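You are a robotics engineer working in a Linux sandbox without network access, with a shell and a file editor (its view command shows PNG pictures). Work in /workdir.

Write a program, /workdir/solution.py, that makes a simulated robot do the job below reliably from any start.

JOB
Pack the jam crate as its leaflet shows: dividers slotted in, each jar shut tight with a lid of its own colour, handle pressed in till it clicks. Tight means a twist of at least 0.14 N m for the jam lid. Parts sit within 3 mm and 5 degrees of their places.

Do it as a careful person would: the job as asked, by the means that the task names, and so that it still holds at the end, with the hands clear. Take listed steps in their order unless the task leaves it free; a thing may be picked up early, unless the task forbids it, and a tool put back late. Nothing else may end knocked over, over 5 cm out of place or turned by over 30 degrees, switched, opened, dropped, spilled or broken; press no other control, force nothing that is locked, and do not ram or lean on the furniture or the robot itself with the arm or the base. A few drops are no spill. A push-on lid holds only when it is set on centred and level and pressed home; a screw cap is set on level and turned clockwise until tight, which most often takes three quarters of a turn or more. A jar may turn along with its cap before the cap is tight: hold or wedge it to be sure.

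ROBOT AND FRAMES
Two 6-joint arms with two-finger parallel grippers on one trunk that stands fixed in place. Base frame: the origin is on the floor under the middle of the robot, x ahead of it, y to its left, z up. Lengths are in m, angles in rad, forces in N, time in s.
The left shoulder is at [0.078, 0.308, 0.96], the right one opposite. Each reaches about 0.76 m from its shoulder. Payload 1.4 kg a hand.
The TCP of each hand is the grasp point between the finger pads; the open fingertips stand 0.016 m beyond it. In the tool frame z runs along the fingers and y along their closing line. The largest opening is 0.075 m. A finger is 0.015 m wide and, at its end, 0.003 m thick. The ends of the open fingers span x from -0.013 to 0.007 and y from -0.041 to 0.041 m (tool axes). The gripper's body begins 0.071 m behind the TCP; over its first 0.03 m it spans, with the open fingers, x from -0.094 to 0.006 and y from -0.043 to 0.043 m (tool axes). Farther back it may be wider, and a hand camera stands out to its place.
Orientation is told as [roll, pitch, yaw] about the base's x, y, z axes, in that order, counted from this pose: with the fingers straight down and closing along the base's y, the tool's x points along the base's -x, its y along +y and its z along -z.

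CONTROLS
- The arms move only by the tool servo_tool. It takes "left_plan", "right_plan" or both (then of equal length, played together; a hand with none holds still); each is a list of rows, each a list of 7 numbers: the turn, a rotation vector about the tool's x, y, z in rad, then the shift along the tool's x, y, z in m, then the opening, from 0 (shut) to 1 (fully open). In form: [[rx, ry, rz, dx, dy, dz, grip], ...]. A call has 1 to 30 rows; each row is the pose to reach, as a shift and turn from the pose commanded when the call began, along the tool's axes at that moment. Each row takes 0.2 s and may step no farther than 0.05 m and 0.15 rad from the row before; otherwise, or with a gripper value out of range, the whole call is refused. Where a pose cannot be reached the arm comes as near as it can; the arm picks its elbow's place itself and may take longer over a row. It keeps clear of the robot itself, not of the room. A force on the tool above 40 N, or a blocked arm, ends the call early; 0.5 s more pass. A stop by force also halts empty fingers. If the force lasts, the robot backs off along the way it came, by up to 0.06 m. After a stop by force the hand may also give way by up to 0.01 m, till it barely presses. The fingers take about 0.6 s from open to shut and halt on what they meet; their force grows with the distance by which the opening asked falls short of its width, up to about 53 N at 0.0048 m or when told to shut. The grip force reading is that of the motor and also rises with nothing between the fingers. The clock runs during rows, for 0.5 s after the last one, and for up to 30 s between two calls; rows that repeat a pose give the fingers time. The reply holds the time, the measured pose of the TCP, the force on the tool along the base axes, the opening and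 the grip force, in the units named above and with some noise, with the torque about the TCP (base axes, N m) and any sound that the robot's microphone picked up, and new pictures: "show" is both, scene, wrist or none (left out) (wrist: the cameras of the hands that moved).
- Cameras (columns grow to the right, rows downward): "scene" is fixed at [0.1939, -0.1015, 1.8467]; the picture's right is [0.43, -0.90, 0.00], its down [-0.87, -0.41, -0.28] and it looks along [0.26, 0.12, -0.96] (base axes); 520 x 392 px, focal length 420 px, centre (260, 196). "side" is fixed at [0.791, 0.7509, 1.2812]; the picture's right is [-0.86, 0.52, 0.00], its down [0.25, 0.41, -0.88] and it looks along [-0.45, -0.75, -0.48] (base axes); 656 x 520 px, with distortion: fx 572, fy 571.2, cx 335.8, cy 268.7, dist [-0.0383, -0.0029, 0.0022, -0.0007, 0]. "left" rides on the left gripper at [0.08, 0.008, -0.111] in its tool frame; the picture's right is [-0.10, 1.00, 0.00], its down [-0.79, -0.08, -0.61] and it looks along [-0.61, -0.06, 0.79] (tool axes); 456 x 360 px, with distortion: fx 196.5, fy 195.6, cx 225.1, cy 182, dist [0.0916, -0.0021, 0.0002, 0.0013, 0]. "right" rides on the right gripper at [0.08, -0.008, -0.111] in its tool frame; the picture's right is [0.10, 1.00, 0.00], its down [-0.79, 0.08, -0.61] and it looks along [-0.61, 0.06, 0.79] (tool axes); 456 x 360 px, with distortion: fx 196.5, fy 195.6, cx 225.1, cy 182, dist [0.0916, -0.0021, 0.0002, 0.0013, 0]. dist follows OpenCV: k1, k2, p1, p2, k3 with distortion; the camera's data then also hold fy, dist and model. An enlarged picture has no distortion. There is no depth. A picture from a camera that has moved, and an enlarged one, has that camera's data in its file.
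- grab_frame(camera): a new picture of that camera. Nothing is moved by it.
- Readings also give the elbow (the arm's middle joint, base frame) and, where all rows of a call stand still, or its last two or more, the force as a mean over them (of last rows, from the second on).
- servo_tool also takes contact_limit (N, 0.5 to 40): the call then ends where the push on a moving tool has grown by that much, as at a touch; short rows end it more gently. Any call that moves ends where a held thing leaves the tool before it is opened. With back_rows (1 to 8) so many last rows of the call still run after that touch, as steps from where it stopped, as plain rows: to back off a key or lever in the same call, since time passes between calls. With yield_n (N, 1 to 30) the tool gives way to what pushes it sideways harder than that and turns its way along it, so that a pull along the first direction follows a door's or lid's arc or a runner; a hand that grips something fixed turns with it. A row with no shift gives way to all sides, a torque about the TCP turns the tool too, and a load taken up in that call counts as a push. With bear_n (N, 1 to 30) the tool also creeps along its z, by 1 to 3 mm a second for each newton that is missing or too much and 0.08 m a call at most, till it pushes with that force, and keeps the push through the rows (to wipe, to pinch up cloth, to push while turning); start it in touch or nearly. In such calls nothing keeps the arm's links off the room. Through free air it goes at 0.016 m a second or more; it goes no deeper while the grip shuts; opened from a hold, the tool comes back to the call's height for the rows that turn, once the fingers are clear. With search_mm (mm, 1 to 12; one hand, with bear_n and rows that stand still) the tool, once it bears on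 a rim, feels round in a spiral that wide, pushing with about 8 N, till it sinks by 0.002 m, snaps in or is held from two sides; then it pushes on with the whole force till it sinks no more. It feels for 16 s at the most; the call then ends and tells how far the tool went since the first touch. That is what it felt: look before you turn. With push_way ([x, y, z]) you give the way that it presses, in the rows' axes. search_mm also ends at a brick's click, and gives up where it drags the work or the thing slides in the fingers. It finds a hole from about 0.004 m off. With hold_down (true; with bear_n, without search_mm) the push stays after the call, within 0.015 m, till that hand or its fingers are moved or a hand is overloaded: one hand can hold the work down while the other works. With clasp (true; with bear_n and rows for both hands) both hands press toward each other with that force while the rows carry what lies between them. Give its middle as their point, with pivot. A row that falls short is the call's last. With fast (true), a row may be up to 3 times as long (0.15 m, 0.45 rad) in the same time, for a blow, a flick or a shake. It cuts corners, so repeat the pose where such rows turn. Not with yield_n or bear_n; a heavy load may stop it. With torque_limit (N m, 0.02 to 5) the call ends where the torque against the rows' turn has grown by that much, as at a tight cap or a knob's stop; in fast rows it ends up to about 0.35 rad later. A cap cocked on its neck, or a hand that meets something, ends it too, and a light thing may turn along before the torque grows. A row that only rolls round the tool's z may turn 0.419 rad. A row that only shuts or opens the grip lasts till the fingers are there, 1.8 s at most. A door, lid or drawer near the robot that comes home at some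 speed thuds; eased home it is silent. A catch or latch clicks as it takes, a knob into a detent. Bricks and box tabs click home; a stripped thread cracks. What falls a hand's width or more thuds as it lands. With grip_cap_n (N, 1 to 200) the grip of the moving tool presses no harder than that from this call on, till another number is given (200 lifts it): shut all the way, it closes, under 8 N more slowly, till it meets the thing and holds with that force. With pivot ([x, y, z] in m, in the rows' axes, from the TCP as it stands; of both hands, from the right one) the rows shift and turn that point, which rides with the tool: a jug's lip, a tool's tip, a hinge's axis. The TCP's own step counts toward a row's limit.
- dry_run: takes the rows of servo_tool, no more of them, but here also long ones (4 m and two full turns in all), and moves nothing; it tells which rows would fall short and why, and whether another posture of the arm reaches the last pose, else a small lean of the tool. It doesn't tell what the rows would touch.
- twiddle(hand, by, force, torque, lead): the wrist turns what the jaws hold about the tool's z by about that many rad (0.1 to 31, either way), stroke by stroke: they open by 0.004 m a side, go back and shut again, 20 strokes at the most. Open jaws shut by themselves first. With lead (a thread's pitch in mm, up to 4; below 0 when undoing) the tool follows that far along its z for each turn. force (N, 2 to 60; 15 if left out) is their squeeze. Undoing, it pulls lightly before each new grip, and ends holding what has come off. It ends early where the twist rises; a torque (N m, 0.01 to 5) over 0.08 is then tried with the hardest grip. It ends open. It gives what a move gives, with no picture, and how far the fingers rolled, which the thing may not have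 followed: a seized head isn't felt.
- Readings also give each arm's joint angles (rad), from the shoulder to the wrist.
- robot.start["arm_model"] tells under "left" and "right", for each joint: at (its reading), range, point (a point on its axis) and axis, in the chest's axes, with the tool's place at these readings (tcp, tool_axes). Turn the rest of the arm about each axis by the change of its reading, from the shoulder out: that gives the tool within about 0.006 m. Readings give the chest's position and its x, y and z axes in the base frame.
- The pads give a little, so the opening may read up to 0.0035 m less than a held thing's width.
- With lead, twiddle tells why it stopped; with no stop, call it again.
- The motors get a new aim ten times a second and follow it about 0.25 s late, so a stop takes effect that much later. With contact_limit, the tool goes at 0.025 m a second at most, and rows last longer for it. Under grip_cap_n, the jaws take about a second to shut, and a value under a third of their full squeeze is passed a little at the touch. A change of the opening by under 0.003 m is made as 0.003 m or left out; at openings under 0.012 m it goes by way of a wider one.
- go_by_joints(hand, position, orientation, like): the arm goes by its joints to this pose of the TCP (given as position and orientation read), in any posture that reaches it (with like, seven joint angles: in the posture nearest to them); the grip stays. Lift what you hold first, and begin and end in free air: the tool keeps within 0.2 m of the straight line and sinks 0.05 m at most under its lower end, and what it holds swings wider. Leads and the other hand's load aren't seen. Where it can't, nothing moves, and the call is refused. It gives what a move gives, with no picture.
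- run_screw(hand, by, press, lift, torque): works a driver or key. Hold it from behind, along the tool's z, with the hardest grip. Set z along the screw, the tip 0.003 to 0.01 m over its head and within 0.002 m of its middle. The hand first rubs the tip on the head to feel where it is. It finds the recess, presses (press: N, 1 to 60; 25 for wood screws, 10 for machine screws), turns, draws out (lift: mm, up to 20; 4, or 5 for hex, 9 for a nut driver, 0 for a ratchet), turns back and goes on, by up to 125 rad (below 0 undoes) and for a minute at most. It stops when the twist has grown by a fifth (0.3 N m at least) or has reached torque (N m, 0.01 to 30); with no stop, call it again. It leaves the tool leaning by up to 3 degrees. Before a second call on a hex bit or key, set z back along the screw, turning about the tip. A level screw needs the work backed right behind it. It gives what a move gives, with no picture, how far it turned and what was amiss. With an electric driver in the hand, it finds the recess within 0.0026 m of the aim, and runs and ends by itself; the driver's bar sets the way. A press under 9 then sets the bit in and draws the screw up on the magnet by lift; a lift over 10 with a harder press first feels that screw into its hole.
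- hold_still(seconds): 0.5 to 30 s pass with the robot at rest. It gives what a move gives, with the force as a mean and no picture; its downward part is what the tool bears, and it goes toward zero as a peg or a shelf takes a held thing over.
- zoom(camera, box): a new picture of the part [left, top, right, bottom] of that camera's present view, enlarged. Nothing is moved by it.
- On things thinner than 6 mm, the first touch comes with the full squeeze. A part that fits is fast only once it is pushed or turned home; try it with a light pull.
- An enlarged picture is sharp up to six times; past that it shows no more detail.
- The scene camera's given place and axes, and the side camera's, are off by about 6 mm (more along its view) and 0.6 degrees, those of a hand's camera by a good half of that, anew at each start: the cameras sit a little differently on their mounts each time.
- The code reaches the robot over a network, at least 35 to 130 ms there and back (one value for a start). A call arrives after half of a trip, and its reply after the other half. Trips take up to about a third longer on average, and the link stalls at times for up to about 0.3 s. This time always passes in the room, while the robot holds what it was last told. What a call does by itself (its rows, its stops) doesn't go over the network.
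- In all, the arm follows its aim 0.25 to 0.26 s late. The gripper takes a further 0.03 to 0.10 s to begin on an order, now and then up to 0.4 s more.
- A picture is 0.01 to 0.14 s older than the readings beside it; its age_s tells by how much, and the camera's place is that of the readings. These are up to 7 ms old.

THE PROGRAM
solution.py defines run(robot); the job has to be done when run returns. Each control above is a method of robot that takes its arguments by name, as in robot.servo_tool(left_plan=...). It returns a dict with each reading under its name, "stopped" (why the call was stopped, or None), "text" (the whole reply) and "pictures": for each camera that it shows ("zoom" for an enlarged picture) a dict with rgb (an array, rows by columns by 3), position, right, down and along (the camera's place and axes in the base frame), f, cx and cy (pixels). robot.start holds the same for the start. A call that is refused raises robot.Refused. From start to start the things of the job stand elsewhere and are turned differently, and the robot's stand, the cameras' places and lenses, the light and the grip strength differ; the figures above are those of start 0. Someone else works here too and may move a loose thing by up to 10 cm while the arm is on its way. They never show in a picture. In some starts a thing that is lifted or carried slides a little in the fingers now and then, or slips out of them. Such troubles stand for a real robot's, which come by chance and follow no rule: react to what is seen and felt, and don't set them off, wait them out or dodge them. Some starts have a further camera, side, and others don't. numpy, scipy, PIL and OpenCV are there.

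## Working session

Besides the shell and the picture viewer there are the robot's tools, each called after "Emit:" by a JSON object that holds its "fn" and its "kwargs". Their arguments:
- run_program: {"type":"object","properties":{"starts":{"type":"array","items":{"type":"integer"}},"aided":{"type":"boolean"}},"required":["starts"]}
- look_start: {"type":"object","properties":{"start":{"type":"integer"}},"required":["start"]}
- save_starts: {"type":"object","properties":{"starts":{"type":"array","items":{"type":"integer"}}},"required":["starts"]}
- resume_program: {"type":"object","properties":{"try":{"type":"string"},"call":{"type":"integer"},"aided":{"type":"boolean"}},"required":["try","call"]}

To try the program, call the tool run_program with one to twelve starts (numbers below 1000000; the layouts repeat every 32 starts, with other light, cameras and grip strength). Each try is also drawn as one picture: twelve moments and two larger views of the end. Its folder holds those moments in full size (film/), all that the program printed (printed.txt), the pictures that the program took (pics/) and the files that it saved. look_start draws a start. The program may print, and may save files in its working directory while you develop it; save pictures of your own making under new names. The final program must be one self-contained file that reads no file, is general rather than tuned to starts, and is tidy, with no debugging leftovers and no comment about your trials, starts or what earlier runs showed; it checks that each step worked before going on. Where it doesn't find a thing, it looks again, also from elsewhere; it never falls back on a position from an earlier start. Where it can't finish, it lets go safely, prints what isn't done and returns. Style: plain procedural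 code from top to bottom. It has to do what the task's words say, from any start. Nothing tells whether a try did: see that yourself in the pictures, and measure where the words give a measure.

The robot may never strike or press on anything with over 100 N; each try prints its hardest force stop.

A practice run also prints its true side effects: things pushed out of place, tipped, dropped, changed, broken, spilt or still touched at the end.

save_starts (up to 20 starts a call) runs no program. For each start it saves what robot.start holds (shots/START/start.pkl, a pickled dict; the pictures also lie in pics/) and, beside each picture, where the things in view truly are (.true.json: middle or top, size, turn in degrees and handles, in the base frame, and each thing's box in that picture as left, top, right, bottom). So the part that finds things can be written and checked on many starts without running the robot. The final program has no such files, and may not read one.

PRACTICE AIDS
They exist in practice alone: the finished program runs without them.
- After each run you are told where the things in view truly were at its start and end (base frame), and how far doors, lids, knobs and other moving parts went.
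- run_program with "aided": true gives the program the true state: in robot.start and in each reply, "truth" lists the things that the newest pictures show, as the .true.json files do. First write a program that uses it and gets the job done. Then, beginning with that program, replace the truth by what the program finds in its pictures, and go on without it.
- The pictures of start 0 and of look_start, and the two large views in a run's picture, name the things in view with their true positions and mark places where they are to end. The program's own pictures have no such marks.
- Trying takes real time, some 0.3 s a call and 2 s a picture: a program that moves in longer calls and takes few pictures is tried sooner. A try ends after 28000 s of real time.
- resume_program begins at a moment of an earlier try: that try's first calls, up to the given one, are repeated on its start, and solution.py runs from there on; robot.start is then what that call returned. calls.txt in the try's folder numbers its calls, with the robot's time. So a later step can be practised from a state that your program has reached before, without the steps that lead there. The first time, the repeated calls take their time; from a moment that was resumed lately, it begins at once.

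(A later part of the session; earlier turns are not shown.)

```bash
cd /workdir && cat src/d_fit.py src/e_arm.py src/f_filter.py src/g_look.py
```

```text
# ---------------------------------------------------------------- fitting a model's edges to a picture

def project(view, points):
    """Pixel places of points given in the camera's frame."""
    return points[..., :2] / np.maximum(points[..., 2:], 1e-4) * view["f"] + view["centre"]


def sample(image, places):
    places = places.astype(np.float32)
    return cv2.remap(image, places[..., 0], places[..., 1], cv2.INTER_LINEAR, borderMode=cv2.BORDER_REPLICATE)


def visible_edges(view, model, placed, others):
    """The edge points of a model that show, each with the change of colour expected across it.

    placed is the model's pose in the camera's frame, others lists (model, pose) of the things around.
    """
    eye = inverse(placed)[:3, 3]
    ray = model["point"] - eye
    front, back = (ray * model["first"]).sum(1) < 0, (ray * model["second"]).sum(1) < 0
    outline = (front != back) & ~model["hollow"]
    weight = np.where(outline, model["weight"], model["crease"]) * (front | back)
    points = carry(placed, model["point"])
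    places = project(view, points)
    inside = ((places > 4) & (places < np.array(view["image"].shape[1::-1]) - 5)).all(1)
    index = np.flatnonzero((weight > 0) & inside & (points[:, 2] > 0.02))
    outward = unit(model["first"] + model["second"])[index]
    behind = np.tile(np.log(np.add(MAT, 15.0)), (len(index), 1))
    nearest = np.full(len(index), np.inf)
    seen = np.ones(len(index), bool)
    probe = carry(placed, model["point"][index] + 0.3 * MM * outward)
    for thing, where in [(model, placed)] + others:
        to_thing = inverse(where)
        for part in thing["solids"]:
            box = project(view, carry(where, part["corners"]))
            near = np.flatnonzero(((places[index] > box.min(0) - 6) & (places[index] < box.max(0) + 6)).all(1))
            if not part["opaque"] or not len(near):
                continue
            for offset in [0.0] if thing is model else [0.0, 1.5 * MM, -1.5 * MM]:
                rays = (probe[near] + offset * outward[near] @ placed[:3, :3].T) @ where[:3, :3]
                enter, leave = ray_span(part, to_thing[:3, 3], rays)
                hit = (enter < leave) & (leave > 0)
                seen[near] &= ~(hit & (enter < (0.993 if thing is model else 0.97)))
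                closer = near[hit & (enter < nearest[near]) & (offset == 0)]
                nearest[closer], behind[closer] = enter[np.searchsorted(near, closer)], part["colour"][0]
    contrast = (behind - model["colour"][index]) * outline[index, None]
    contrast = contrast - 0.7 * contrast.mean(1, keepdims=True)
    signed = np.linalg.norm(contrast, axis=1) > 0.2
    weight = np.where(signed, weight[index], np.minimum(weight[index], 0.5))
    return index[seen], (unit(contrast) * signed[:, None])[seen], weight[seen]


def edge_candidates(view, places, normals, cues, reach):
    """Offsets (px) and strengths of the likeliest picture edges along each normal."""
    steps = np.arange(-reach - 2, reach + 3)
    line = places[:, None] + steps[:, None] * normals[:, None]
    sideways = 1.5 * normals[:, None, ::-1] * [-1, 1]
    strips = [sample(view["image"], line + k * sideways) for k in (-1, 0, 1)]
    profile = sum(strips) / 3
    slope = np.linalg.norm(profile[:, 2:] - profile[:, :-2], axis=2)
    before, here, after = slope[:, :-2], slope[:, 1:-1], slope[:, 2:]
    askew = np.linalg.norm(strips[2] - strips[0], axis=2)[:, 2:-2]
    jump = np.log((profile[:, 4:] + 15) / (profile[:, :-4] + 15))
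    strength = np.where(cues.any(1)[:, None], (jump * cues[:, None]).sum(2) / 0.16, np.linalg.norm(jump, axis=2) / 0.25)
    strength = np.tanh(strength - 0.2) * ((here >= before) & (here > after) & (here > askew) & (here > 4))
    offsets = steps[2:-2] + 0.5 * (before - after) / np.minimum(before - 2 * here + after, -1e-6)
    best = np.argsort(-strength, axis=1)[:, :3 + reach // 8]
    return np.take_along_axis(offsets, best, 1), np.take_along_axis(strength, best, 1).clip(0)


def edge_equations(view, model, placed, index):
    """Pixel places and outward normals of edge points, and how a twist of the model moves them."""
    points = model["point"][index]
    seen = carry(placed, points)
    places = project(view, seen)
    tangent = unit(project(view, carry(placed, points + 1e-4 * model["tangent"][index])) - places)
    normals = tangent[:, ::-1] * [-1, 1]
    pull = np.c_[normals, -(normals * seen[:, :2]).sum(1) / seen[:, 2]] * view["f"] / seen[:, 2:] @ placed[:3, :3]
    sign = np.where((pull * (model["first"] + model["second"])[index]).sum(1) < 0, -1.0, 1.0)[:, None]
    return places, normals * sign, np.c_[np.cross(points, pull), pull] * sign


def best_match(rows, offsets, strengths, trust, starts, widths, origin):
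    """Robust least squares from many starts at once; origin is where the prior is centred."""
    states = starts
    for width in widths:
        error = offsets - (states @ rows.T)[..., None]
        match = strengths * np.exp(-0.5 * (error / width) ** 2)
        chosen = match.argmax(2)[..., None]
        weights = np.take_along_axis(match, chosen, 2)[..., 0] * trust
        error = np.take_along_axis(error, chosen, 2)[..., 0]
        scores = weights.sum(1) - 0.5 * ((states - origin) ** 2).sum(1)
        weighted = rows.T * (weights / max(1.0, width / 2) ** 2)[:, None]
        information = weighted @ rows
        states = states + np.linalg.solve(information + np.eye(6), weighted @ error[..., None] - (states - origin)[..., None])[..., 0]
    best = scores.argmax()
    return states[best], information[best], weights[best]


def fit_model(view, model, placed, covariance, others):
    """Fits a model whose pose in the camera's frame is known up to a twist of that covariance.

    Returns the twist found, its information matrix and the share of the edges that agree with it.
    """
    values, vectors = np.linalg.eigh(covariance)
    basis = vectors * np.sqrt(values.clip(1e-12))
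    random = np.random.default_rng(0)
    state = np.zeros(6)
    for spread in (1.0, 0.4, 0.1, 0.0):
        now = placed @ from_twist(basis @ state)
        index, cues, weight = visible_edges(view, model, now, others)
        if len(index) < 8:
            return np.zeros(6), np.zeros((6, 6)), 0.0
        places, normals, rows = edge_equations(view, model, now, index)
        rows = rows @ basis
        doubt = spread * np.percentile(np.linalg.norm(rows, axis=1), 80)
        offsets, strengths = edge_candidates(view, places, normals, cues, int(min(4 + 3 * doubt, 70)))
        fine = max(1.0, 0.25 * MM * view["f"] / np.median(carry(now, model["point"][index])[:, 2]))
        starts = random.normal(size=(int(min(1 + 25 * doubt, 160)), 6)) * spread
        starts[0] = 0
        widths = np.geomspace(max(fine, doubt / 2.5), fine * (1 + spread), 9)
        trust = weight / fine ** 2 * min(0.5, 50 / weight.sum())
        step, information, agreed = best_match(rows, offsets, strengths, trust, starts, widths, -state)
        state = state + step
    to_state = np.linalg.inv(basis)
    return basis @ state, to_state.T @ information @ to_state, agreed.sum() / trust.sum()




# ---------------------------------------------------------------- the arms' kinematics

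ARM_FOOT = {"left": shift(0.06, 0.3, 0.96), "right": shift(0.06, -0.3, 0.96)}
JOINT_POINTS = np.array([[0, 0, 0], [0.02, 0, 0], [0.02, 0, 0.264], [0.265, 0, 0.324], [0.265, 0, 0.25], [0.265, 0, 0.25]])
JOINT_AXES = np.eye(3)[[2, 1, 1, 1, 0, 2]]
WRIST_TO_TCP = np.array([0.044, 0, 0.1663])
JOINT_LOW = np.array([-2.5, -1.54, -1.33, -3.1, -1.53, -2.06])
JOINT_HIGH = np.array([2.5, 2.06, 1.48, -0.035, 1.53, 2.06])


def arm_pose(joints):
    """The tool's pose over the arm's foot, for one set of joint angles or many."""
    frame = np.eye(4)
    for angle, point, axis in zip(joints.T, JOINT_POINTS, JOINT_AXES):
        rotation = turn(np.multiply.outer(angle, axis))
        frame = frame @ pose(rotation, point - rotation @ point)
    return frame @ pose(FINGERS_DOWN, JOINT_POINTS[5] + FINGERS_DOWN @ WRIST_TO_TCP)


def arm_jacobian(joints):
    """The tool's pose, and the twist that each joint gives it."""
    tools = arm_pose(joints + 1e-5 * np.eye(7, 6, -1))
    return tools[0], to_twist(inverse(tools[0]) @ tools[1:]).T / 1e-5


def arm_joints(tools):
    """Joint angles for one tool pose or many; out of reach, the elbow's angle passes its limit."""
    wrist = tools[..., :3, 3] - tools[..., :3, :3] @ WRIST_TO_TCP
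    swing = np.arctan2(wrist[..., 1], wrist[..., 0])
    local = np.swapaxes(turn(swing[..., None] * UP), -1, -2) @ tools[..., :3, :3] @ FINGERS_DOWN
    lean = np.arctan2(local[..., 0, 2], local[..., 2, 2])
    roll = -np.arcsin(local[..., 1, 2].clip(-1, 1))
    spin = np.arctan2(local[..., 1, 0], local[..., 1, 1])
    upper, fore, drop = np.linalg.norm(np.diff(JOINT_POINTS[1:5], axis=0), axis=1)
    out = np.hypot(wrist[..., 0], wrist[..., 1]) + drop * np.sin(lean) - JOINT_POINTS[1, 0]
    high = wrist[..., 2] + drop * np.cos(lean)
    cosine = (out ** 2 + high ** 2 - upper ** 2 - fore ** 2) / (2 * upper * fore)
    bend = np.arccos(cosine.clip(-1, 1)) - np.maximum(cosine - 1, 0)
    shoulder = np.arctan2(out, high) - np.arctan2(fore * np.sin(bend), upper + fore * np.cos(bend))
    elbow = bend - np.arctan2(*(JOINT_POINTS[3] - JOINT_POINTS[2])[::2])
    return np.stack([swing, shoulder, elbow, lean - shoulder - elbow, roll, spin], -1)
# ---------------------------------------------------------------- what is known: a tree of frames under one Kalman filter

frames = {}
models = {}
readings = {}
notes = {}
covariance = np.zeros((180, 180))
HAND_DRIFT = np.array([0.4 * DEG, 0.5 * DEG, 0.3 * DEG, 2 * MM, 2 * MM, 2 * MM])


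def spread(tilt, yaw, level, height):
    """Standard deviations of a pose, from degrees and mm."""
    return np.array([tilt * DEG, tilt * DEG, yaw * DEG, level * MM, level * MM, height * MM])


def locate(name):
    """A frame's pose in the base frame, and the twist that each of the filter's states gives it."""
    if name is None:
        return np.eye(4), np.zeros((6, len(covariance)))
    frame = frames[name]
    above, effect = locate(frame["parent"])
    local, own = arm_jacobian(frame["read"] + frame["offsets"]) if "offsets" in frame else (frame["pose"], np.eye(6))
    effect = adjoint(inverse(local)) @ effect
    effect[:, frame["slot"]] = own
    return above @ local, effect


def relative(name, base):
    (matrix, effect), (base_matrix, base_effect) = locate(name), locate(base)
    matrix = inverse(base_matrix) @ matrix
    return matrix, effect - adjoint(inverse(matrix)) @ base_effect


def place(name, base=None):
    return relative(name, base)[0]


def loosen(name, doubt):
    """Lets a frame have moved by about this twist, given along the base axes."""
    slot, axes = frames[name]["slot"], np.kron(np.eye(2), place(name)[:3, :3].T)
    covariance[slot, slot] += axes * doubt ** 2 @ axes.T


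def set_frame(name, parent, local, doubt):
    """Starts the estimate of a frame afresh."""
    frame = frames.setdefault(name, {"slot": slice(6 * len(frames), 6 * len(frames) + 6)})
    frame.update(parent=parent, pose=local)
    covariance[frame["slot"]] = covariance[:, frame["slot"]] = 0
    loosen(name, doubt)


def attach(name, parent):
    """From now on the frame rides with another parent."""
    local, effect = relative(name, parent)
    frames[name].update(parent=parent, pose=local)
    covariance[frames[name]["slot"]] = effect @ covariance
    covariance[:, frames[name]["slot"]] = covariance @ effect.T


def lay_down(name, parent, local, doubt):
    """A frame comes to rest on a level support: only the errors of its level place and its yaw carry over."""
    attach(name, parent)
    frames[name]["pose"] = local
    slot, axes = frames[name]["slot"], np.kron(np.eye(2), place(name)[:3, :3].T)
    level = axes * (0, 0, 1, 1, 1, 0) @ axes.T
    covariance[slot] = level @ covariance[slot]
    covariance[:, slot] = covariance[:, slot] @ level.T
    loosen(name, doubt)


def correct(effect, information, pull, final=True):
    """Takes in a measured twist, given as its information matrix and that matrix times the twist."""
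    shared = covariance @ effect.T
    gain = shared @ np.linalg.inv(np.eye(len(effect)) + information @ effect @ shared)
    change = gain @ pull
    for frame in frames.values():
        if "offsets" in frame:
            frame["offsets"] = frame["offsets"] + change[frame["slot"]]
        else:
            frame["pose"] = frame["pose"] @ from_twist(change[frame["slot"]])
    if final:
        covariance[:] -= gain @ information @ shared.T
        covariance[:] = (covariance + covariance.T) / 2


def assume(name, base, local, doubt):
    """Takes in that a frame lies at this pose from base, to within doubt along its own axes."""
    now, effect = relative(name, base)
    correct(effect, np.diag(doubt ** -2.0), to_twist(inverse(now) @ local) / doubt ** 2)


def note_tool(hand, tool):
    """Takes in a tool pose as the motors read it; the hand's own error changes as the arm moves."""
    arm, frame = frames[hand + " joints"], frames[hand]
    joints = arm_joints(inverse(ARM_FOOT[hand]) @ tool)
    kept = np.exp(-0.5 * np.linalg.norm(joints - arm["read"]))
    arm["read"] = joints
    frame["pose"] = from_twist(kept * to_twist(frame["pose"]))
    covariance[frame["slot"]] *= kept
    covariance[:, frame["slot"]] *= kept
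    covariance[frame["slot"], frame["slot"]] += np.diag((1 - kept ** 2) * HAND_DRIFT ** 2)


def read_tool(reply, hand):
    rotation = Rotation.from_euler("xyz", reply[hand + "_orientation"]).as_matrix()
    return pose(rotation @ FINGERS_DOWN, reply[hand + "_position"])


def note(reply):
    """Takes in the readings of a move and hands the reply on."""
    readings.update(reply)
    for hand in HANDS:
        note_tool(hand, read_tool(reply, hand))
    return reply


def camera_pose(picture):
    left, _, right = np.linalg.svd(np.transpose([picture[axis] for axis in ("right", "down", "along")]))
    return pose(left @ right, picture["position"])


def set_up_frames(start):
    for table in (frames, models, readings, notes):
        table.clear()
    readings.update(start)
    notes.update({hand + " opening": start[hand + "_grip_width"] for hand in HANDS}, racked=list(RACK_PLACES), slotted={})
    for camera, picture in start["pictures"].items():
        if camera in HANDS:
            tool = read_tool(start, camera)
            mount = inverse(tool) @ camera_pose(picture)
            set_frame(camera + " foot", None, ARM_FOOT[camera], spread(1.5, 1.5, 6, 6))
            set_frame(camera + " joints", camera + " foot", np.eye(4), np.full(6, 2.5 * DEG))
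            frames[camera + " joints"].update(read=arm_joints(inverse(ARM_FOOT[camera]) @ tool), offsets=np.zeros(6))
            set_frame(camera, camera + " joints", np.eye(4), HAND_DRIFT)
            set_frame(camera + " camera", camera, mount, spread(0.3, 0.3, 3, 3))
            frames[camera + " camera"].update(mount=mount, lens=picture)
        else:
            set_frame(camera + " camera", None, camera_pose(picture), spread(0.6, 0.6, 6, 12))
            frames[camera + " camera"].update(lens=picture)
# ---------------------------------------------------------------- looking

GOOD_FIT, SURE_FIT = 0.35, 0.35
GRID = 3 * MM
SPOTS = np.stack(np.meshgrid(np.arange(0.18, 0.76, GRID), np.arange(-0.58, 0.44, GRID), [TABLE_Z], indexing="ij"), -1)[:, :, 0]


def take_view(robot, camera, points):
    """An enlarged picture around points of the base frame, or None where they are out of sight."""
    frame = frames[camera + " camera"]
    lens = frame["lens"]
    size = np.array(lens["rgb"].shape[1::-1], float)
    seen = carry(inverse(place(camera + " camera")), points)
    flat = (seen[:, :2] / np.maximum(seen[:, 2:], 0.02)).clip(-2, 2)
    flat *= 1 + lens.get("dist", [0])[0] * (flat ** 2).sum(1, keepdims=True)
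    pixels = (flat * lens["f"] + (lens["cx"], lens["cy"])).clip(0, size)
    if np.ptp(pixels, axis=0).min() < 1:
        return None
    half = size / 2 * np.clip(1.1 * (np.ptp(pixels, axis=0) / size).max(), 1 / 6, 1)
    middle = np.clip((pixels.min(0) + pixels.max(0)) / 2, half, size - half)
    box = np.r_[middle - half, middle + half].round()
    picture = robot.zoom(camera=camera, box=[int(side) for side in box])["pictures"]["zoom"]
    if camera in HANDS:
        note_tool(camera, camera_pose(picture) @ inverse(frame["mount"]))
    return {"camera": camera + " camera", "image": cv2.GaussianBlur(np.asarray(picture["rgb"], np.float32), (0, 0), 0.7),
            "f": picture["f"], "centre": np.array([picture["cx"], picture["cy"]]) - 0.5}


def model_of(name):
    if name in HANDS:
        return assemble(finger_solids(readings[name + "_grip_width"]))
    return models[name]


def around(camera, name):
    """The models and poses of all but the named thing, as a camera sees them."""
    return [(model_of(other), place(other, camera)) for other in [*models, *HANDS] if other != name]


def fit_view(view, name, least=GOOD_FIT):
    """Fits a thing to a picture and, where the fit is good, takes it in. Returns the fit's quality."""
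    model = model_of(name)
    middle, size = model["point"].mean(0), model["point"].std(0).max() * 1.5
    for last in (False, True):
        placed, effect = relative(name, view["camera"])
        sight = middle - inverse(placed)[:3, 3]
        blur = max(0.15 * MM, 0.5 * np.linalg.norm(sight) / view["f"])
        bias = np.diag(np.repeat([blur / size, blur], 3) ** 2)
        bias[3:, 3:] += np.outer(sight, sight) * (0.7 * blur / size) ** 2
        bias = adjoint(shift(*middle)) @ bias @ adjoint(shift(*middle)).T
        prior = 2 * effect @ covariance @ effect.T + 4 * bias
        twist, information, quality = fit_model(view, model, placed, prior, around(view["camera"], name))
        if quality < least:
            return quality
        final = last or np.linalg.norm(twist[3:]) + size * np.linalg.norm(twist[:3]) < 4 * MM
        damping = np.linalg.inv(np.eye(6) + information @ bias)
        correct(effect, damping @ information, damping @ (information + np.linalg.inv(prior)) @ twist, final)
        if final:
            return quality


def measure(robot, camera, name, least=GOOD_FIT):
    """Looks at a thing where it should be. Returns whether it is there."""
    placed, effect = relative(name, camera + " camera")
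    margin = 4 * MM + 2.5 * np.sqrt(np.diag(effect @ covariance @ effect.T)[3:].max())
    points = carry(place(name), model_of(name)["point"])
    view = take_view(robot, camera, np.concatenate([points + margin * way for way in np.r_[np.eye(3), -np.eye(3)]]))
    return view is not None and fit_view(view, name, least) >= least


def colours_at(view, points):
    """The picture's colours at rows of points of the base frame; grey where they are out of the picture."""
    places = project(view, carry(inverse(place(view["camera"])), points))
    shown = ((places > 0) & (places < view["image"].shape[1::-1])).all(-1, keepdims=True)
    return np.where(shown, sample(view["image"], places), 128.0)


def mat_map(view):
    """For each spot of the table's grid, how much it looks like bare mat (0 to 1)."""
    logs = np.log(cv2.blur(colours_at(view, SPOTS), (2, 2)) + 5)
    blueness = logs[..., 1:] - logs[..., :1]
    bluish = (blueness > (0.05, 0.2)).all(-1)
    usual = np.median(blueness[bluish], axis=0) if bluish.any() else 1.0
    return (2.5 * (blueness / usual).min(-1) - 0.7).clip(0, 1).astype(np.float32)


def on_mat(points, margin):
    low, high = notes["mat"]
    return ((points[..., :2] > low + margin) & (points[..., :2] < high - margin)).all(-1)


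def silhouette(model, where, eye):
    """The spots of the table's grid that a model hides from an eye."""
    mask = np.zeros(SPOTS.shape[:2], np.uint8)
    for part in model["solids"]:
        rays = carry(where, part["corners"]) - eye
        cells = (eye + rays * (TABLE_Z - eye[2]) / np.minimum(rays[:, 2:], -0.01) - SPOTS[0, 0])[:, 1::-1] / GRID
        cv2.fillConvexPoly(mask, cv2.convexHull((8 * cells).round().astype(np.int32)), 1, shift=3)
    return mask


def search(view, model, rests):
    """Poses on the table, best first, at which the model's outline matches a gap in the mat."""
    bare, eye = mat_map(view), place(view["camera"])[:3, 3]
    middle = np.array(bare.shape) // 2
    scores = np.zeros((len(rests), *bare.shape), np.float32)
    for rows, columns in itertools.product(*(np.array_split(np.arange(n), 1 + n // 70) for n in bare.shape)):
        tile = np.ix_(rows, columns)
        for score, rest in zip(scores, rests):
            inside = silhouette(model, shift(*SPOTS[tuple(middle)]) @ rest, eye + SPOTS[tuple(middle)] - SPOTS[tile].mean((0, 1)))
            border = cv2.dilate(inside, np.ones((5, 5))) - inside
            left, top, width, height = cv2.boundingRect(np.r_[np.argwhere(border), [middle]][:, ::-1].astype(np.int32))
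            kernel = (border / border.sum() - inside / inside.sum())[top:top + height, left:left + width]
            score[tile] = cv2.filter2D(bare, -1, kernel, anchor=(int(middle[1] - left), int(middle[0] - top)),
                                       borderType=cv2.BORDER_CONSTANT)[tile]
    best = scores.max(0) * on_mat(SPOTS, -5 * MM)
    peaks = np.argwhere((best == cv2.dilate(best, np.ones((13, 13)))) & (best > 0.3))
    return [shift(*SPOTS[row, column]) @ rests[scores[:, row, column].argmax()]
            for row, column in sorted(peaks, key=lambda peak: -best[tuple(peak)])]


def top_colour(view, where, height):
    """The colour of a lid's top or of the jam in a jar's mouth, and whether it is checked."""
    disc = np.array([np.insert(circle(radius * MM), 2, height, axis=1) for radius in (2, 4, 6, 8, 10)])
    colours = colours_at(view, carry(where, disc)).reshape(-1, 3)
    red, green, blue = np.median(colours, axis=0)
    name = "purple" if red < 1.1 * blue else "orange" if green - blue > 0.2 * (red - blue) else "red"
    return name, colours.std(0).max() > 12


def build_model(name):
    """The rack's model includes the parts that still stand in it, the crate's the dividers that are home."""
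    inside = {"rack": {part: RACK_PLACES[part] for part in notes["racked"]}, "crate": notes["slotted"]}.get(name, {})
    return assemble(solids_of(name) + [piece for part, where in inside.items() for piece in moved(solids_of(part), where)])


def rests_of(kind):
    """The poses in which a kind of part is looked for."""
    yaws = {"crate": range(0, 180, 5), "rack": range(-40, 41, 5), "jar": range(0, 90, 15), "lid": [0]}[kind]
    return [upright((0, 0, 0), yaw * DEG) for yaw in yaws]


def occupied(point):
    """Whether a point lies within the ground plan of a thing that is known."""
    for name, model in models.items():
        local = carry(inverse(place(name)), point)[:2]
        if (local > model["corners"].min(0)[:2]).all() and (local < model["corners"].max(0)[:2]).all():
            return True
    return False


def identify(robot, camera, where, names):
    """Takes a close look at a likely pose, and enters the one of these like things that it shows."""
    kind = names[0].split()[0]
    corners = carry(where, build_model(names[0])["corners"])
    view = take_view(robot, camera, np.r_[corners + 10 * MM, corners - 10 * MM])
    if view is not None and kind in ("jar", "lid"):
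        colour, checked = top_colour(view, where, LID_HEIGHT if kind == "lid" else 58 * MM)
        names = [name for name in names if colour in name and (checked or kind == "jar")]
    if view is None or not names:
        return
    name = names[0]
    models[name] = build_model(name)
    set_frame(name, view["camera"], inverse(place(view["camera"])) @ where, np.zeros(6))
    lay_down(name, None, where, spread(0.1, {"jar": 15, "lid": 0}.get(kind, 4), 5, 0.1))
    if fit_view(view, name, SURE_FIT) < SURE_FIT:
        del models[name]


def find_in_view(robot, camera, names):
    """Looks over as much of the table as a camera sees for those of the things that are not known."""
    view = take_view(robot, camera, SPOTS[::20, ::20].reshape(-1, 3))
    if camera == "scene":
        bare = mat_map(view) > 0.5
        rows, columns = (np.flatnonzero(bare.mean(axis) > 0.08)[[0, -1]] for axis in (1, 0))
        notes.update(bare=bare, mat=SPOTS[rows, columns, :2])
    for kind in dict.fromkeys(name.split()[0] for name in names if name not in models):
        wanted = [name for name in names if name.split()[0] == kind and name not in models]
        to_camera, tries = inverse(place(view["camera"])), len(wanted) + 6
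        for where in search(view, build_model(wanted[0]), rests_of(kind)):
            where[:2, 3] = carry(place(view["camera"]) @ to_camera, where[:3, 3])[:2]
            if wanted and tries and not occupied(where[:3, 3]):
                identify(robot, camera, where, wanted)
                wanted, tries = [name for name in wanted if name not in models], tries - 1
```

```bash
cd /workdir && cat src/h_move.py src/i_plan.py src/j_handle.py
```

```text
# ---------------------------------------------------------------- moving

FULL_OPENING = 75 * MM
PARKED = {"left": np.array([0.9, 0.1, 0.2, -0.4, 0.0, -0.2]), "right": np.array([-1.05, 0.15, 0.15, -0.4, 0.0, 0.15])}
JOINT_MARGIN = np.array([0.1, 0.1, 0.42, 0.04, 0.1, 0.12])
FINGER_STATIONS = np.array([(16, 3.1, -7.3), (12, 3.8, -10), (8, 4.4, -13), (4, 5.1, -15), (0, 5.7, -18), (-6, 6.7, -22),
                            (-12, 7.7, -26), (-22, 12, -35), (-32, 16, -44), (-44, 21, -68), (-55, 25.4, -94)])
HAND_BALLS = np.array([(x, y, -78, 11) for x in (-83, -64, -44, -24, -5) for y in (-26, 0, 26)]
                      + [(-44, 0, -105, 32), (-80, 0, -100, 16), (-44, 0, -140, 36), (-44, 0, -175, 45), (-44, 0, -215, 45),
                         (5, 0, -120, 12), (28, 0, -120, 12), (50, 0, -120, 12), (85, 0, -118, 22)]) * MM
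STIFFNESS = np.array([72, 68, 70, 17, 10, 10])


def joints_for(hand, tools):
    """The joint readings at which a hand truly takes these poses."""
    over_foot = inverse(frames[hand + " foot"]["pose"]) @ tools @ inverse(frames[hand]["pose"])
    return arm_joints(over_foot) - frames[hand + " joints"]["offsets"]


def tools_at(hand, joints):
    return frames[hand + " foot"]["pose"] @ arm_pose(joints + frames[hand + " joints"]["offsets"]) @ frames[hand]["pose"]


def slack(hand, tools):
    """By how many rad the tightest joint keeps its margin at these poses; below zero they are out of reach."""
    joints = joints_for(hand, tools)
    room = [np.minimum(angles - JOINT_LOW, JOINT_HIGH - angles) for angles in (joints, joints + frames[hand + " joints"]["offsets"])]
    return (np.minimum(room[0], room[1] + (0, 0, 0, 1, 0, 1)) - JOINT_MARGIN).min(-1)


def held_by(hand):
    return [name for name in models if frames[name]["parent"] == hand]


def hand_balls(opening, load=None):
    """Balls (x, y, z, radius) that make up a hand, with the points of what it carries."""
    fingers = [(x, side * (opening / MM / 2 + y), z, 0) for z, thick, back in FINGER_STATIONS for side in (1, -1)
               for x, y in ((5.5, 0), (5.5, thick), (back / 2, (thick + 3) / 2), (back, 3), (back, 0))]
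    carried = np.zeros((0, 3)) if load is None else load[::1 + len(load) // 150]
    return np.r_[np.array(fingers) * MM, HAND_BALLS, np.insert(carried, 3, 0, axis=1)]


def present_balls(hand):
    loads = [carry(place(name, hand), models[name]["point"]) for name in held_by(hand)]
    return hand_balls(readings[hand + "_grip_width"], np.concatenate(loads) if loads else None)


def clearance(hand, tools, balls, skip=()):
    """For each tool pose, the gap (30 mm at most) to the things and to the leaflets behind the mat."""
    points, radii = carry(tools, balls[:, :3]), np.broadcast_to(balls[:, 3], (len(tools), len(balls)))
    behind = notes["mat"][1, 0] + 0.25 * (points[..., 2] - TABLE_Z) - points[..., 0] if "mat" in notes else np.inf
    gaps = np.minimum(behind - radii, 30 * MM)
    for name in set(models) - {*skip, *held_by(hand)}:
        local, corners = carry(inverse(place(name)), points), models[name]["corners"]
        near = np.maximum(corners.min(0) - local, local - corners.max(0)).max(-1) - radii < gaps
        for part in models[name]["solids"] if near.any() else ():
            gaps[near] = np.minimum(gaps[near], depth_outside(part, local[near]) - radii[near])
    return gaps.min(1)


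def play(robot, hand, path, **options):
    """Steers through joint readings, row by row, from where the arm stands. Returns why it stopped, if it did."""
    start, tools = arm_pose(frames[hand + " joints"]["read"]), arm_pose(np.array(path))
    for first in range(0, len(tools), 30):
        steps = to_twist(inverse(start) @ tools[first:first + 30])
        rows = np.insert(steps, 6, min(1.0, notes[hand + " opening"] / FULL_OPENING), axis=1)
        stopped = note(robot.servo_tool(**{hand + "_plan": rows.tolist()}, **options))["stopped"]
        if stopped:
            return stopped
        start = start @ from_twist(steps[-1])
    return None


def stand(robot, hand, rows=1, **options):
    return play(robot, hand, [frames[hand + " joints"]["read"]] * rows, **options)


def set_opening(robot, hand, opening, **options):
    """Moves the fingers and returns how far apart they end."""
    notes[hand + " opening"] = opening
    stand(robot, hand, **options)
    return readings[hand + "_grip_width"]


def line(start, goal, step):
    """Poses from start (left out) to goal, no more than a row apart."""
    twist = to_twist(inverse(start) @ goal)
    count = 1 + int(max(np.linalg.norm(twist[3:]) / step, np.linalg.norm(twist[:3]) / 0.1))
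    return start @ from_twist(np.linspace(0, 1, count + 1)[1:, None] * twist)


def glide(robot, hand, goal, step=15 * MM, **options):
    """Moves the tool straight to a pose."""
    return play(robot, hand, joints_for(hand, line(place(hand), goal, step)), **options)


def misfit(hand, goal, points):
    """The largest level and upright distances of points on the tool from where a tool pose would have them."""
    error = carry(goal, points) - carry(place(hand), points)
    return np.linalg.norm(error[:, :2], axis=1).max(), np.abs(error[:, 2]).max()


def settle(robot, hand, goal, points, level=0.7 * MM, height=2.5 * MM, tries=10):
    """Nudges the sticking joints till points on the tool are where the pose goal() would have them."""
    for attempt in range(tries):
        off, high = misfit(hand, goal(), points)
        if off < level * (1 + attempt / tries) and high < height:
            return True
        now = place(hand)
        glide(robot, hand, now @ from_twist(to_twist(inverse(now) @ goal()) * (1.0 if attempt == 0 else 0.7)))
    return False


def way_up(hand, joints, top):
    """Joint readings that lift the tool to a height: straight up while the arm reaches, then from the shoulder."""
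    tool = tools_at(hand, joints)
    tools = pose(position=np.arange(0, max(top - tool[2, 3], MM), 8 * MM)[:, None] * UP) @ tool
    tools = tools[:max(1, np.cumprod(slack(hand, tools) > -0.1).sum())]
    straight = joints_for(hand, tools)
    swings = np.arange(0.02, min(0.9, (top - tools[-1, 2, 3]) / 0.42), 0.02)[:, None] * (0, -1, 0, 1, 0, 0)
    return np.r_[straight, np.minimum(straight[-1] + swings, np.maximum(straight[-1], JOINT_HIGH - JOINT_MARGIN))]


def route(hand, goal):
    """The lowest clear way to these joint readings: up, across and down again. Near its ends it may be tight."""
    start, balls = frames[hand + " joints"]["read"], present_balls(hand)
    ends = tools_at(hand, np.array([start, goal]))
    end_gaps, best = clearance(hand, ends, balls), (-6 * MM, None)
    for top in ends[:, 2, 3].min() + np.arange(0, 0.32, 0.015):
        up, down = way_up(hand, start, top), way_up(hand, goal, top)[::-1]
        across = np.linspace(up[-1], down[0], 2 + int(np.abs(down[0] - up[-1]).max() / 0.02))
        points = carry(tools_at(hand, across), balls[:, :3])
        if np.linalg.norm(points[0] - points[-1], axis=1).max() > 40 * MM and (points[..., 2] - balls[:, 3]).min() < TABLE_Z + 50 * MM:
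            continue
        path = np.r_[up, across[1:-1], down]
        tools = tools_at(hand, path)
        aside = np.linalg.norm(tools[:, None, :2, 3] - ends[:, :2, 3], axis=2)
        spare = (clearance(hand, tools, balls) - np.minimum((end_gaps + 0.3 * aside - 3 * MM).min(1), 14 * MM)).min()
        if spare > 0:
            return path
        best = max(best, (spare, path), key=lambda option: option[0])
    return best[1]


def travel(robot, hand, goal):
    """Takes the arm to these joint readings along a clear way. Returns whether it got there."""
    if goal is not PARKED[hand]:
        park(robot, HANDS[hand == "left"])
    path = route(hand, goal)
    if path is None:
        say("no route")
        return False
    tools = arm_pose(path)
    steps = to_twist(np.linalg.inv(tools[:-1]) @ tools[1:])
    pace = 22 * MM if held_by(hand) else 35 * MM
    gone = np.r_[0, np.cumsum(np.maximum(np.linalg.norm(steps[:, 3:], axis=1) / pace, np.linalg.norm(steps[:, :3], axis=1) / 0.125))]
    count = 3 + int(gone[-1])
    marks = np.interp(np.arange(1, count + 2), [0, 2, count - 2, count] if count > 4 else [0, count],
                      [0, 1, gone[-1] - 1, gone[-1]] if count > 4 else [0, gone[-1]])
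    return play(robot, hand, np.transpose([np.interp(marks, gone, angles) for angles in path.T])) is None


def park(robot, hand):
    if np.abs(frames[hand + " joints"]["read"] - PARKED[hand]).max() > 0.1:
        travel(robot, hand, PARKED[hand])
# ---------------------------------------------------------------- choosing a hand and a grasp

PAD = np.array([-1, 0, 9]) * MM
TIP_CORNERS = np.array([(5.1, 0, 16), (-7.3, 0, 16)]) * MM
PITCHES = np.arange(0, 46, 5) * DEG
HEADINGS = np.arange(0, 360, 7.5) * DEG
WIDTHS = {"short": 4 * MM, "long": 4 * MM, "jar": 34 * MM, "lid": 39.7 * MM, "handle": 13.8 * MM, "crate": 7 * MM}
LIFTS = {"short": 50 * MM, "long": 50 * MM, "jar": 50 * MM, "lid": 35 * MM, "handle": 35 * MM, "crate": 25 * MM}
LID_SEAT = shift(z=56 * MM)
STROKE_STEPS = 10


def kind_of(name):
    return name.split()[0]


def pinch(x, y, lowest, yaw, pitch):
    """The tool pose whose pads lie over a point, with the fingertips reaching down to the height lowest."""
    tool = tool_pose((0, 0, 0), yaw, pitch)
    pad = carry(tool, PAD)
    return shift(x - pad[0], y - pad[1], lowest - carry(tool, TIP_CORNERS)[:, 2].min()) @ tool


def grasps_of(name):
    """Tool poses in the frame of an upright part, each with a cost; the pitch changes fastest."""
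    kind = kind_of(name)
    if kind in ("jar", "lid"):
        ways = [(0, 0, 53.5 if kind == "jar" else 1.5, yaw, 0) for yaw in HEADINGS]
    elif kind == "crate":
        ways = [(x, y, 22, yaw, abs(x) / 57) for x in (-57, 0, 57) for y in (-59, 59) for yaw in (0, np.pi)]
        ways += [(x, y, 22, yaw, 1) for x in (-87.1, 87.1) for y in (-30, 30) for yaw in (np.pi / 2, -np.pi / 2)]
    else:
        places = {"short": (-13, 13), "long": (0, -45, 45), "handle": (0, -25, 25)}[kind]
        ways = [(x, 0, BAR_Z / MM - 11 if kind == "handle" else 15, yaw, abs(x) / 15) for x in places for yaw in (0, np.pi)]
    options = [(pinch(x * MM, y * MM, lowest * MM, yaw, pitch), cost + ((pitch - 10 * DEG) / (12 * DEG)) ** 2)
               for x, y, lowest, yaw, cost in ways for pitch in PITCHES]
    return tuple(np.array(column) for column in zip(*options))


def ratings(hand, name, tools, skip=()):
    """What each of these tool poses round a part costs in reach and clearance; infinite where it won't do."""
    kind = kind_of(name)
    room = np.minimum(slack(hand, tools), slack(hand, shift(z=LIFTS[kind]) @ tools))
    gaps = np.zeros(len(tools))
    if (room > 0).any():
        gaps[room > 0] = clearance(hand, tools[room > 0], hand_balls(WIDTHS[kind] + 14 * MM), [name, *skip])
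    return np.where(gaps > 0.5 * MM, 12 * (0.2 - room).clip(0) + 0.5 * (7 - gaps / MM).clip(0), np.inf)


def cheapest(plans):
    return min((plan for plan in plans if np.isfinite(plan["cost"])), key=lambda plan: plan["cost"], default=None)


def plan_transfer(name, base, homes, extras=None):
    """The best hand and grasp to take a part from where it is to one of these poses in the frame of base."""
    grasps, costs = grasps_of(name)
    plans = []
    for hand in HANDS:
        taking = costs + ratings(hand, name, place(name) @ grasps)
        usable = np.flatnonzero(np.isfinite(taking))
        for home, extra in zip(homes, extras or itertools.repeat(0)) if len(usable) else ():
            total = extra + taking[usable] + ratings(hand, name, place(base) @ home @ grasps[usable])
            plans.append({"cost": total.min(), "hand": hand, "grasp": grasps[usable[total.argmin()]], "home": home})
    return cheapest(plans)


def plan_lid(name, jar):
    """The best hand and grasp to take a lid to a jar, such that the hand can turn it there by a whole stroke."""
    grasps, costs = grasps_of(name)
    shape = len(HEADINGS), len(PITCHES)
    plans = []
    for hand in HANDS:
        taking = (costs + ratings(hand, name, place(name) @ grasps)).reshape(shape)
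        turning = ratings(hand, name, place(jar) @ LID_SEAT @ grasps, [jar]).reshape(shape)
        turning = turning + 0.3 * joints_for(hand, place(jar) @ LID_SEAT @ grasps)[:, 5].reshape(shape) ** 2
        strokes = np.max([np.roll(turning, step, 0) for step in range(STROKE_STEPS + 1)], axis=0)
        for pitch, (first, then) in enumerate(zip(taking.argmin(0), strokes.argmin(0))):
            plans.append({"cost": taking[first, pitch] + strokes[then, pitch], "hand": hand,
                          "grasp": grasps[first * len(PITCHES) + pitch],
                          "home": LID_SEAT @ upright((0, 0, 0), HEADINGS[then] - HEADINGS[first])})
    return cheapest(plans)
# ---------------------------------------------------------------- picking up and setting down

WIGGLE = np.r_[circle(1.3 * MM, 6), circle(2.6 * MM, 8)]


def height_over(name, base, home):
    return place(name, base)[2, 3] - home[2, 3]


def pick(robot, hand, name, grasp):
    """Takes a part with this grasp and lifts it. Returns whether it hangs in the hand."""
    kind = kind_of(name)
    notes[hand + " opening"] = WIDTHS[kind] + 18 * MM

    def over(height):
        return shift(z=height) @ place(name) @ grasp

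    if not travel(robot, hand, joints_for(hand, over(LIFTS[kind] + 5 * MM))):
        return False
    if frames[name]["parent"] == "rack":
        measure(robot, hand, "rack")
    if not measure(robot, hand, name):
        return False
    glide(robot, hand, over(22 * MM))
    if not measure(robot, hand, name):
        return False
    settle(robot, hand, lambda: over(20 * MM), PAD[None], level=1.2 * MM, height=4 * MM)
    glide(robot, hand, over(0), 6 * MM)
    settle(robot, hand, lambda: over(0), PAD[None], level=1.0 * MM, height=1.3 * MM, tries=5)
    measure(robot, hand, name)
    say('before close', tw(inverse(over(0)) @ place(hand)))
    width = set_opening(robot, hand, 0)
    say('width', width, readings[hand + '_grasp_force'])
    if not -4 * MM < width - WIDTHS[kind] < 2 * MM:
        return False
    attach(name, hand)
    loosen(name, spread(1, 1.5, 1.2, 0.5))
    measure(robot, hand, name)
    say('in hand', tw(grasp @ place(name, hand)))
    glide(robot, hand, shift(z=25 * MM) @ place(hand), 8 * MM)
    loosen(name, spread(0.7, 0.5, 0.3, 0.3))
    ok = measure(robot, hand, name)
    say('lifted', tw(grasp @ place(name, hand)))
    return ok


def holding_at(hand, name, base, home, height, aside=(0, 0)):
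    """The tool pose that holds a part this high over its home in the frame of base."""
    return place(base) @ shift(*aside, height) @ home @ inverse(place(name, hand))


def line_up(robot, hand, name, base, home, entry):
    """Brings the held part to just above the height entry, at which it meets base."""
    corners = models[name]["corners"]
    feet = corners[corners[:, 2] < corners[:, 2].min() + MM]
    loosen(name, spread(0.5, 0.3, 0.3, 0.3))
    if not (measure(robot, hand, base) and measure(robot, hand, name)):
        return False
    glide(robot, hand, holding_at(hand, name, base, home, entry + 6 * MM), 8 * MM)
    measure(robot, hand, base)
    ok = settle(robot, hand, lambda: holding_at(hand, name, base, home, entry + 4 * MM), carry(place(name, hand), feet))
    say('settled', ok, tw(inverse(home) @ place(name, base)))
    return True


def enter(robot, hand, name, base, home, inside):
    """Lowers the held part below the height inside; where it catches, it feels about under a light push."""
    lag, aside, asides = 0.0, (0, 0), iter(WIGGLE)
    while height_over(name, base, home) > inside:
        height, step = height_over(name, base, home), 3 * MM
        if lag > 7 * MM:
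            step, aside = 0.0, next(asides, None)
            if aside is None:
                return False
        glide(robot, hand, holding_at(hand, name, base, home, height - step, aside))
        lag += step - height + height_over(name, base, home)
        say('enter', tw(inverse(home) @ place(name, base)), 'lag %.1f' % (lag / MM), readings[hand + '_wrist_force'])
    return True


def insert(robot, hand, name, home, entry):
    """Lowers the held part to its home in the crate; entry is how far above that it meets the crate."""
    if not travel(robot, hand, joints_for(hand, holding_at(hand, name, "crate", home, entry + 20 * MM))):
        return False
    for attempt in range(4):
        if not line_up(robot, hand, name, "crate", home, entry):
            return False
        if enter(robot, hand, name, "crate", home, entry - 7 * MM):
            glide(robot, hand, shift(z=-height_over(name, "crate", home) - 6 * MM) @ place(hand), 6 * MM)
        say('down', tw(inverse(home) @ place(name, "crate")), readings[hand + '_wrist_force'])
        loosen("crate", spread(0.05, 0.7, 1, 0.05))
        loosen(name, spread(0.5, 0.3, 0.3, 0.3))
        measure(robot, hand, "crate")
        measure(robot, hand, name)
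        say('seen', tw(inverse(home) @ place(name, "crate")))
        if height_over(name, "crate", home) < 2.5 * MM:
            return True
        glide(robot, hand, shift(z=entry + 20 * MM - height_over(name, "crate", home)) @ place(hand), 8 * MM)
    return False


def let_go(robot, hand, name, parent):
    set_opening(robot, hand, WIDTHS[kind_of(name)] + 12 * MM)
    attach(name, parent)
    loosen(name, spread(1, 1, 1, 1))
    glide(robot, hand, shift(z=30 * MM) @ place(hand), 10 * MM)


def unrack(name):
    notes["racked"].remove(name)
    models["rack"], models[name] = build_model("rack"), build_model(name)
    set_frame(name, "rack", RACK_PLACES[name], np.array([0.7 * DEG, 0.1 * DEG, 0.3 * DEG, 1 * MM, 0.3 * MM, 0.1 * MM]))


def calibrate(robot, hand):
    """Learns where a hand's camera sits from the fingers, and where the hand truly is from the crate."""
    middle = place("crate")[:3, 3]
    toward = unit((middle - ARM_FOOT[hand][:3, 3]) * (1, 1, 0))
    for index, swing in enumerate((0, 0.7, -0.7)):
        tools = np.array([tool_pose(middle + 0.15 * UP - back * toward, np.arctan2(toward[1], toward[0]) + swing, pitch)
                          for back in (0.05, 0.1, 0.15) for pitch in PITCHES[:7]])
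        reachable = tools[slack(hand, tools) > 0]
        if len(reachable) and travel(robot, hand, joints_for(hand, reachable[0])):
            for opening in (30 * MM, FULL_OPENING) if index == 0 else ():
                set_opening(robot, hand, opening)
                measure(robot, hand, hand)
            measure(robot, hand, "crate")
```

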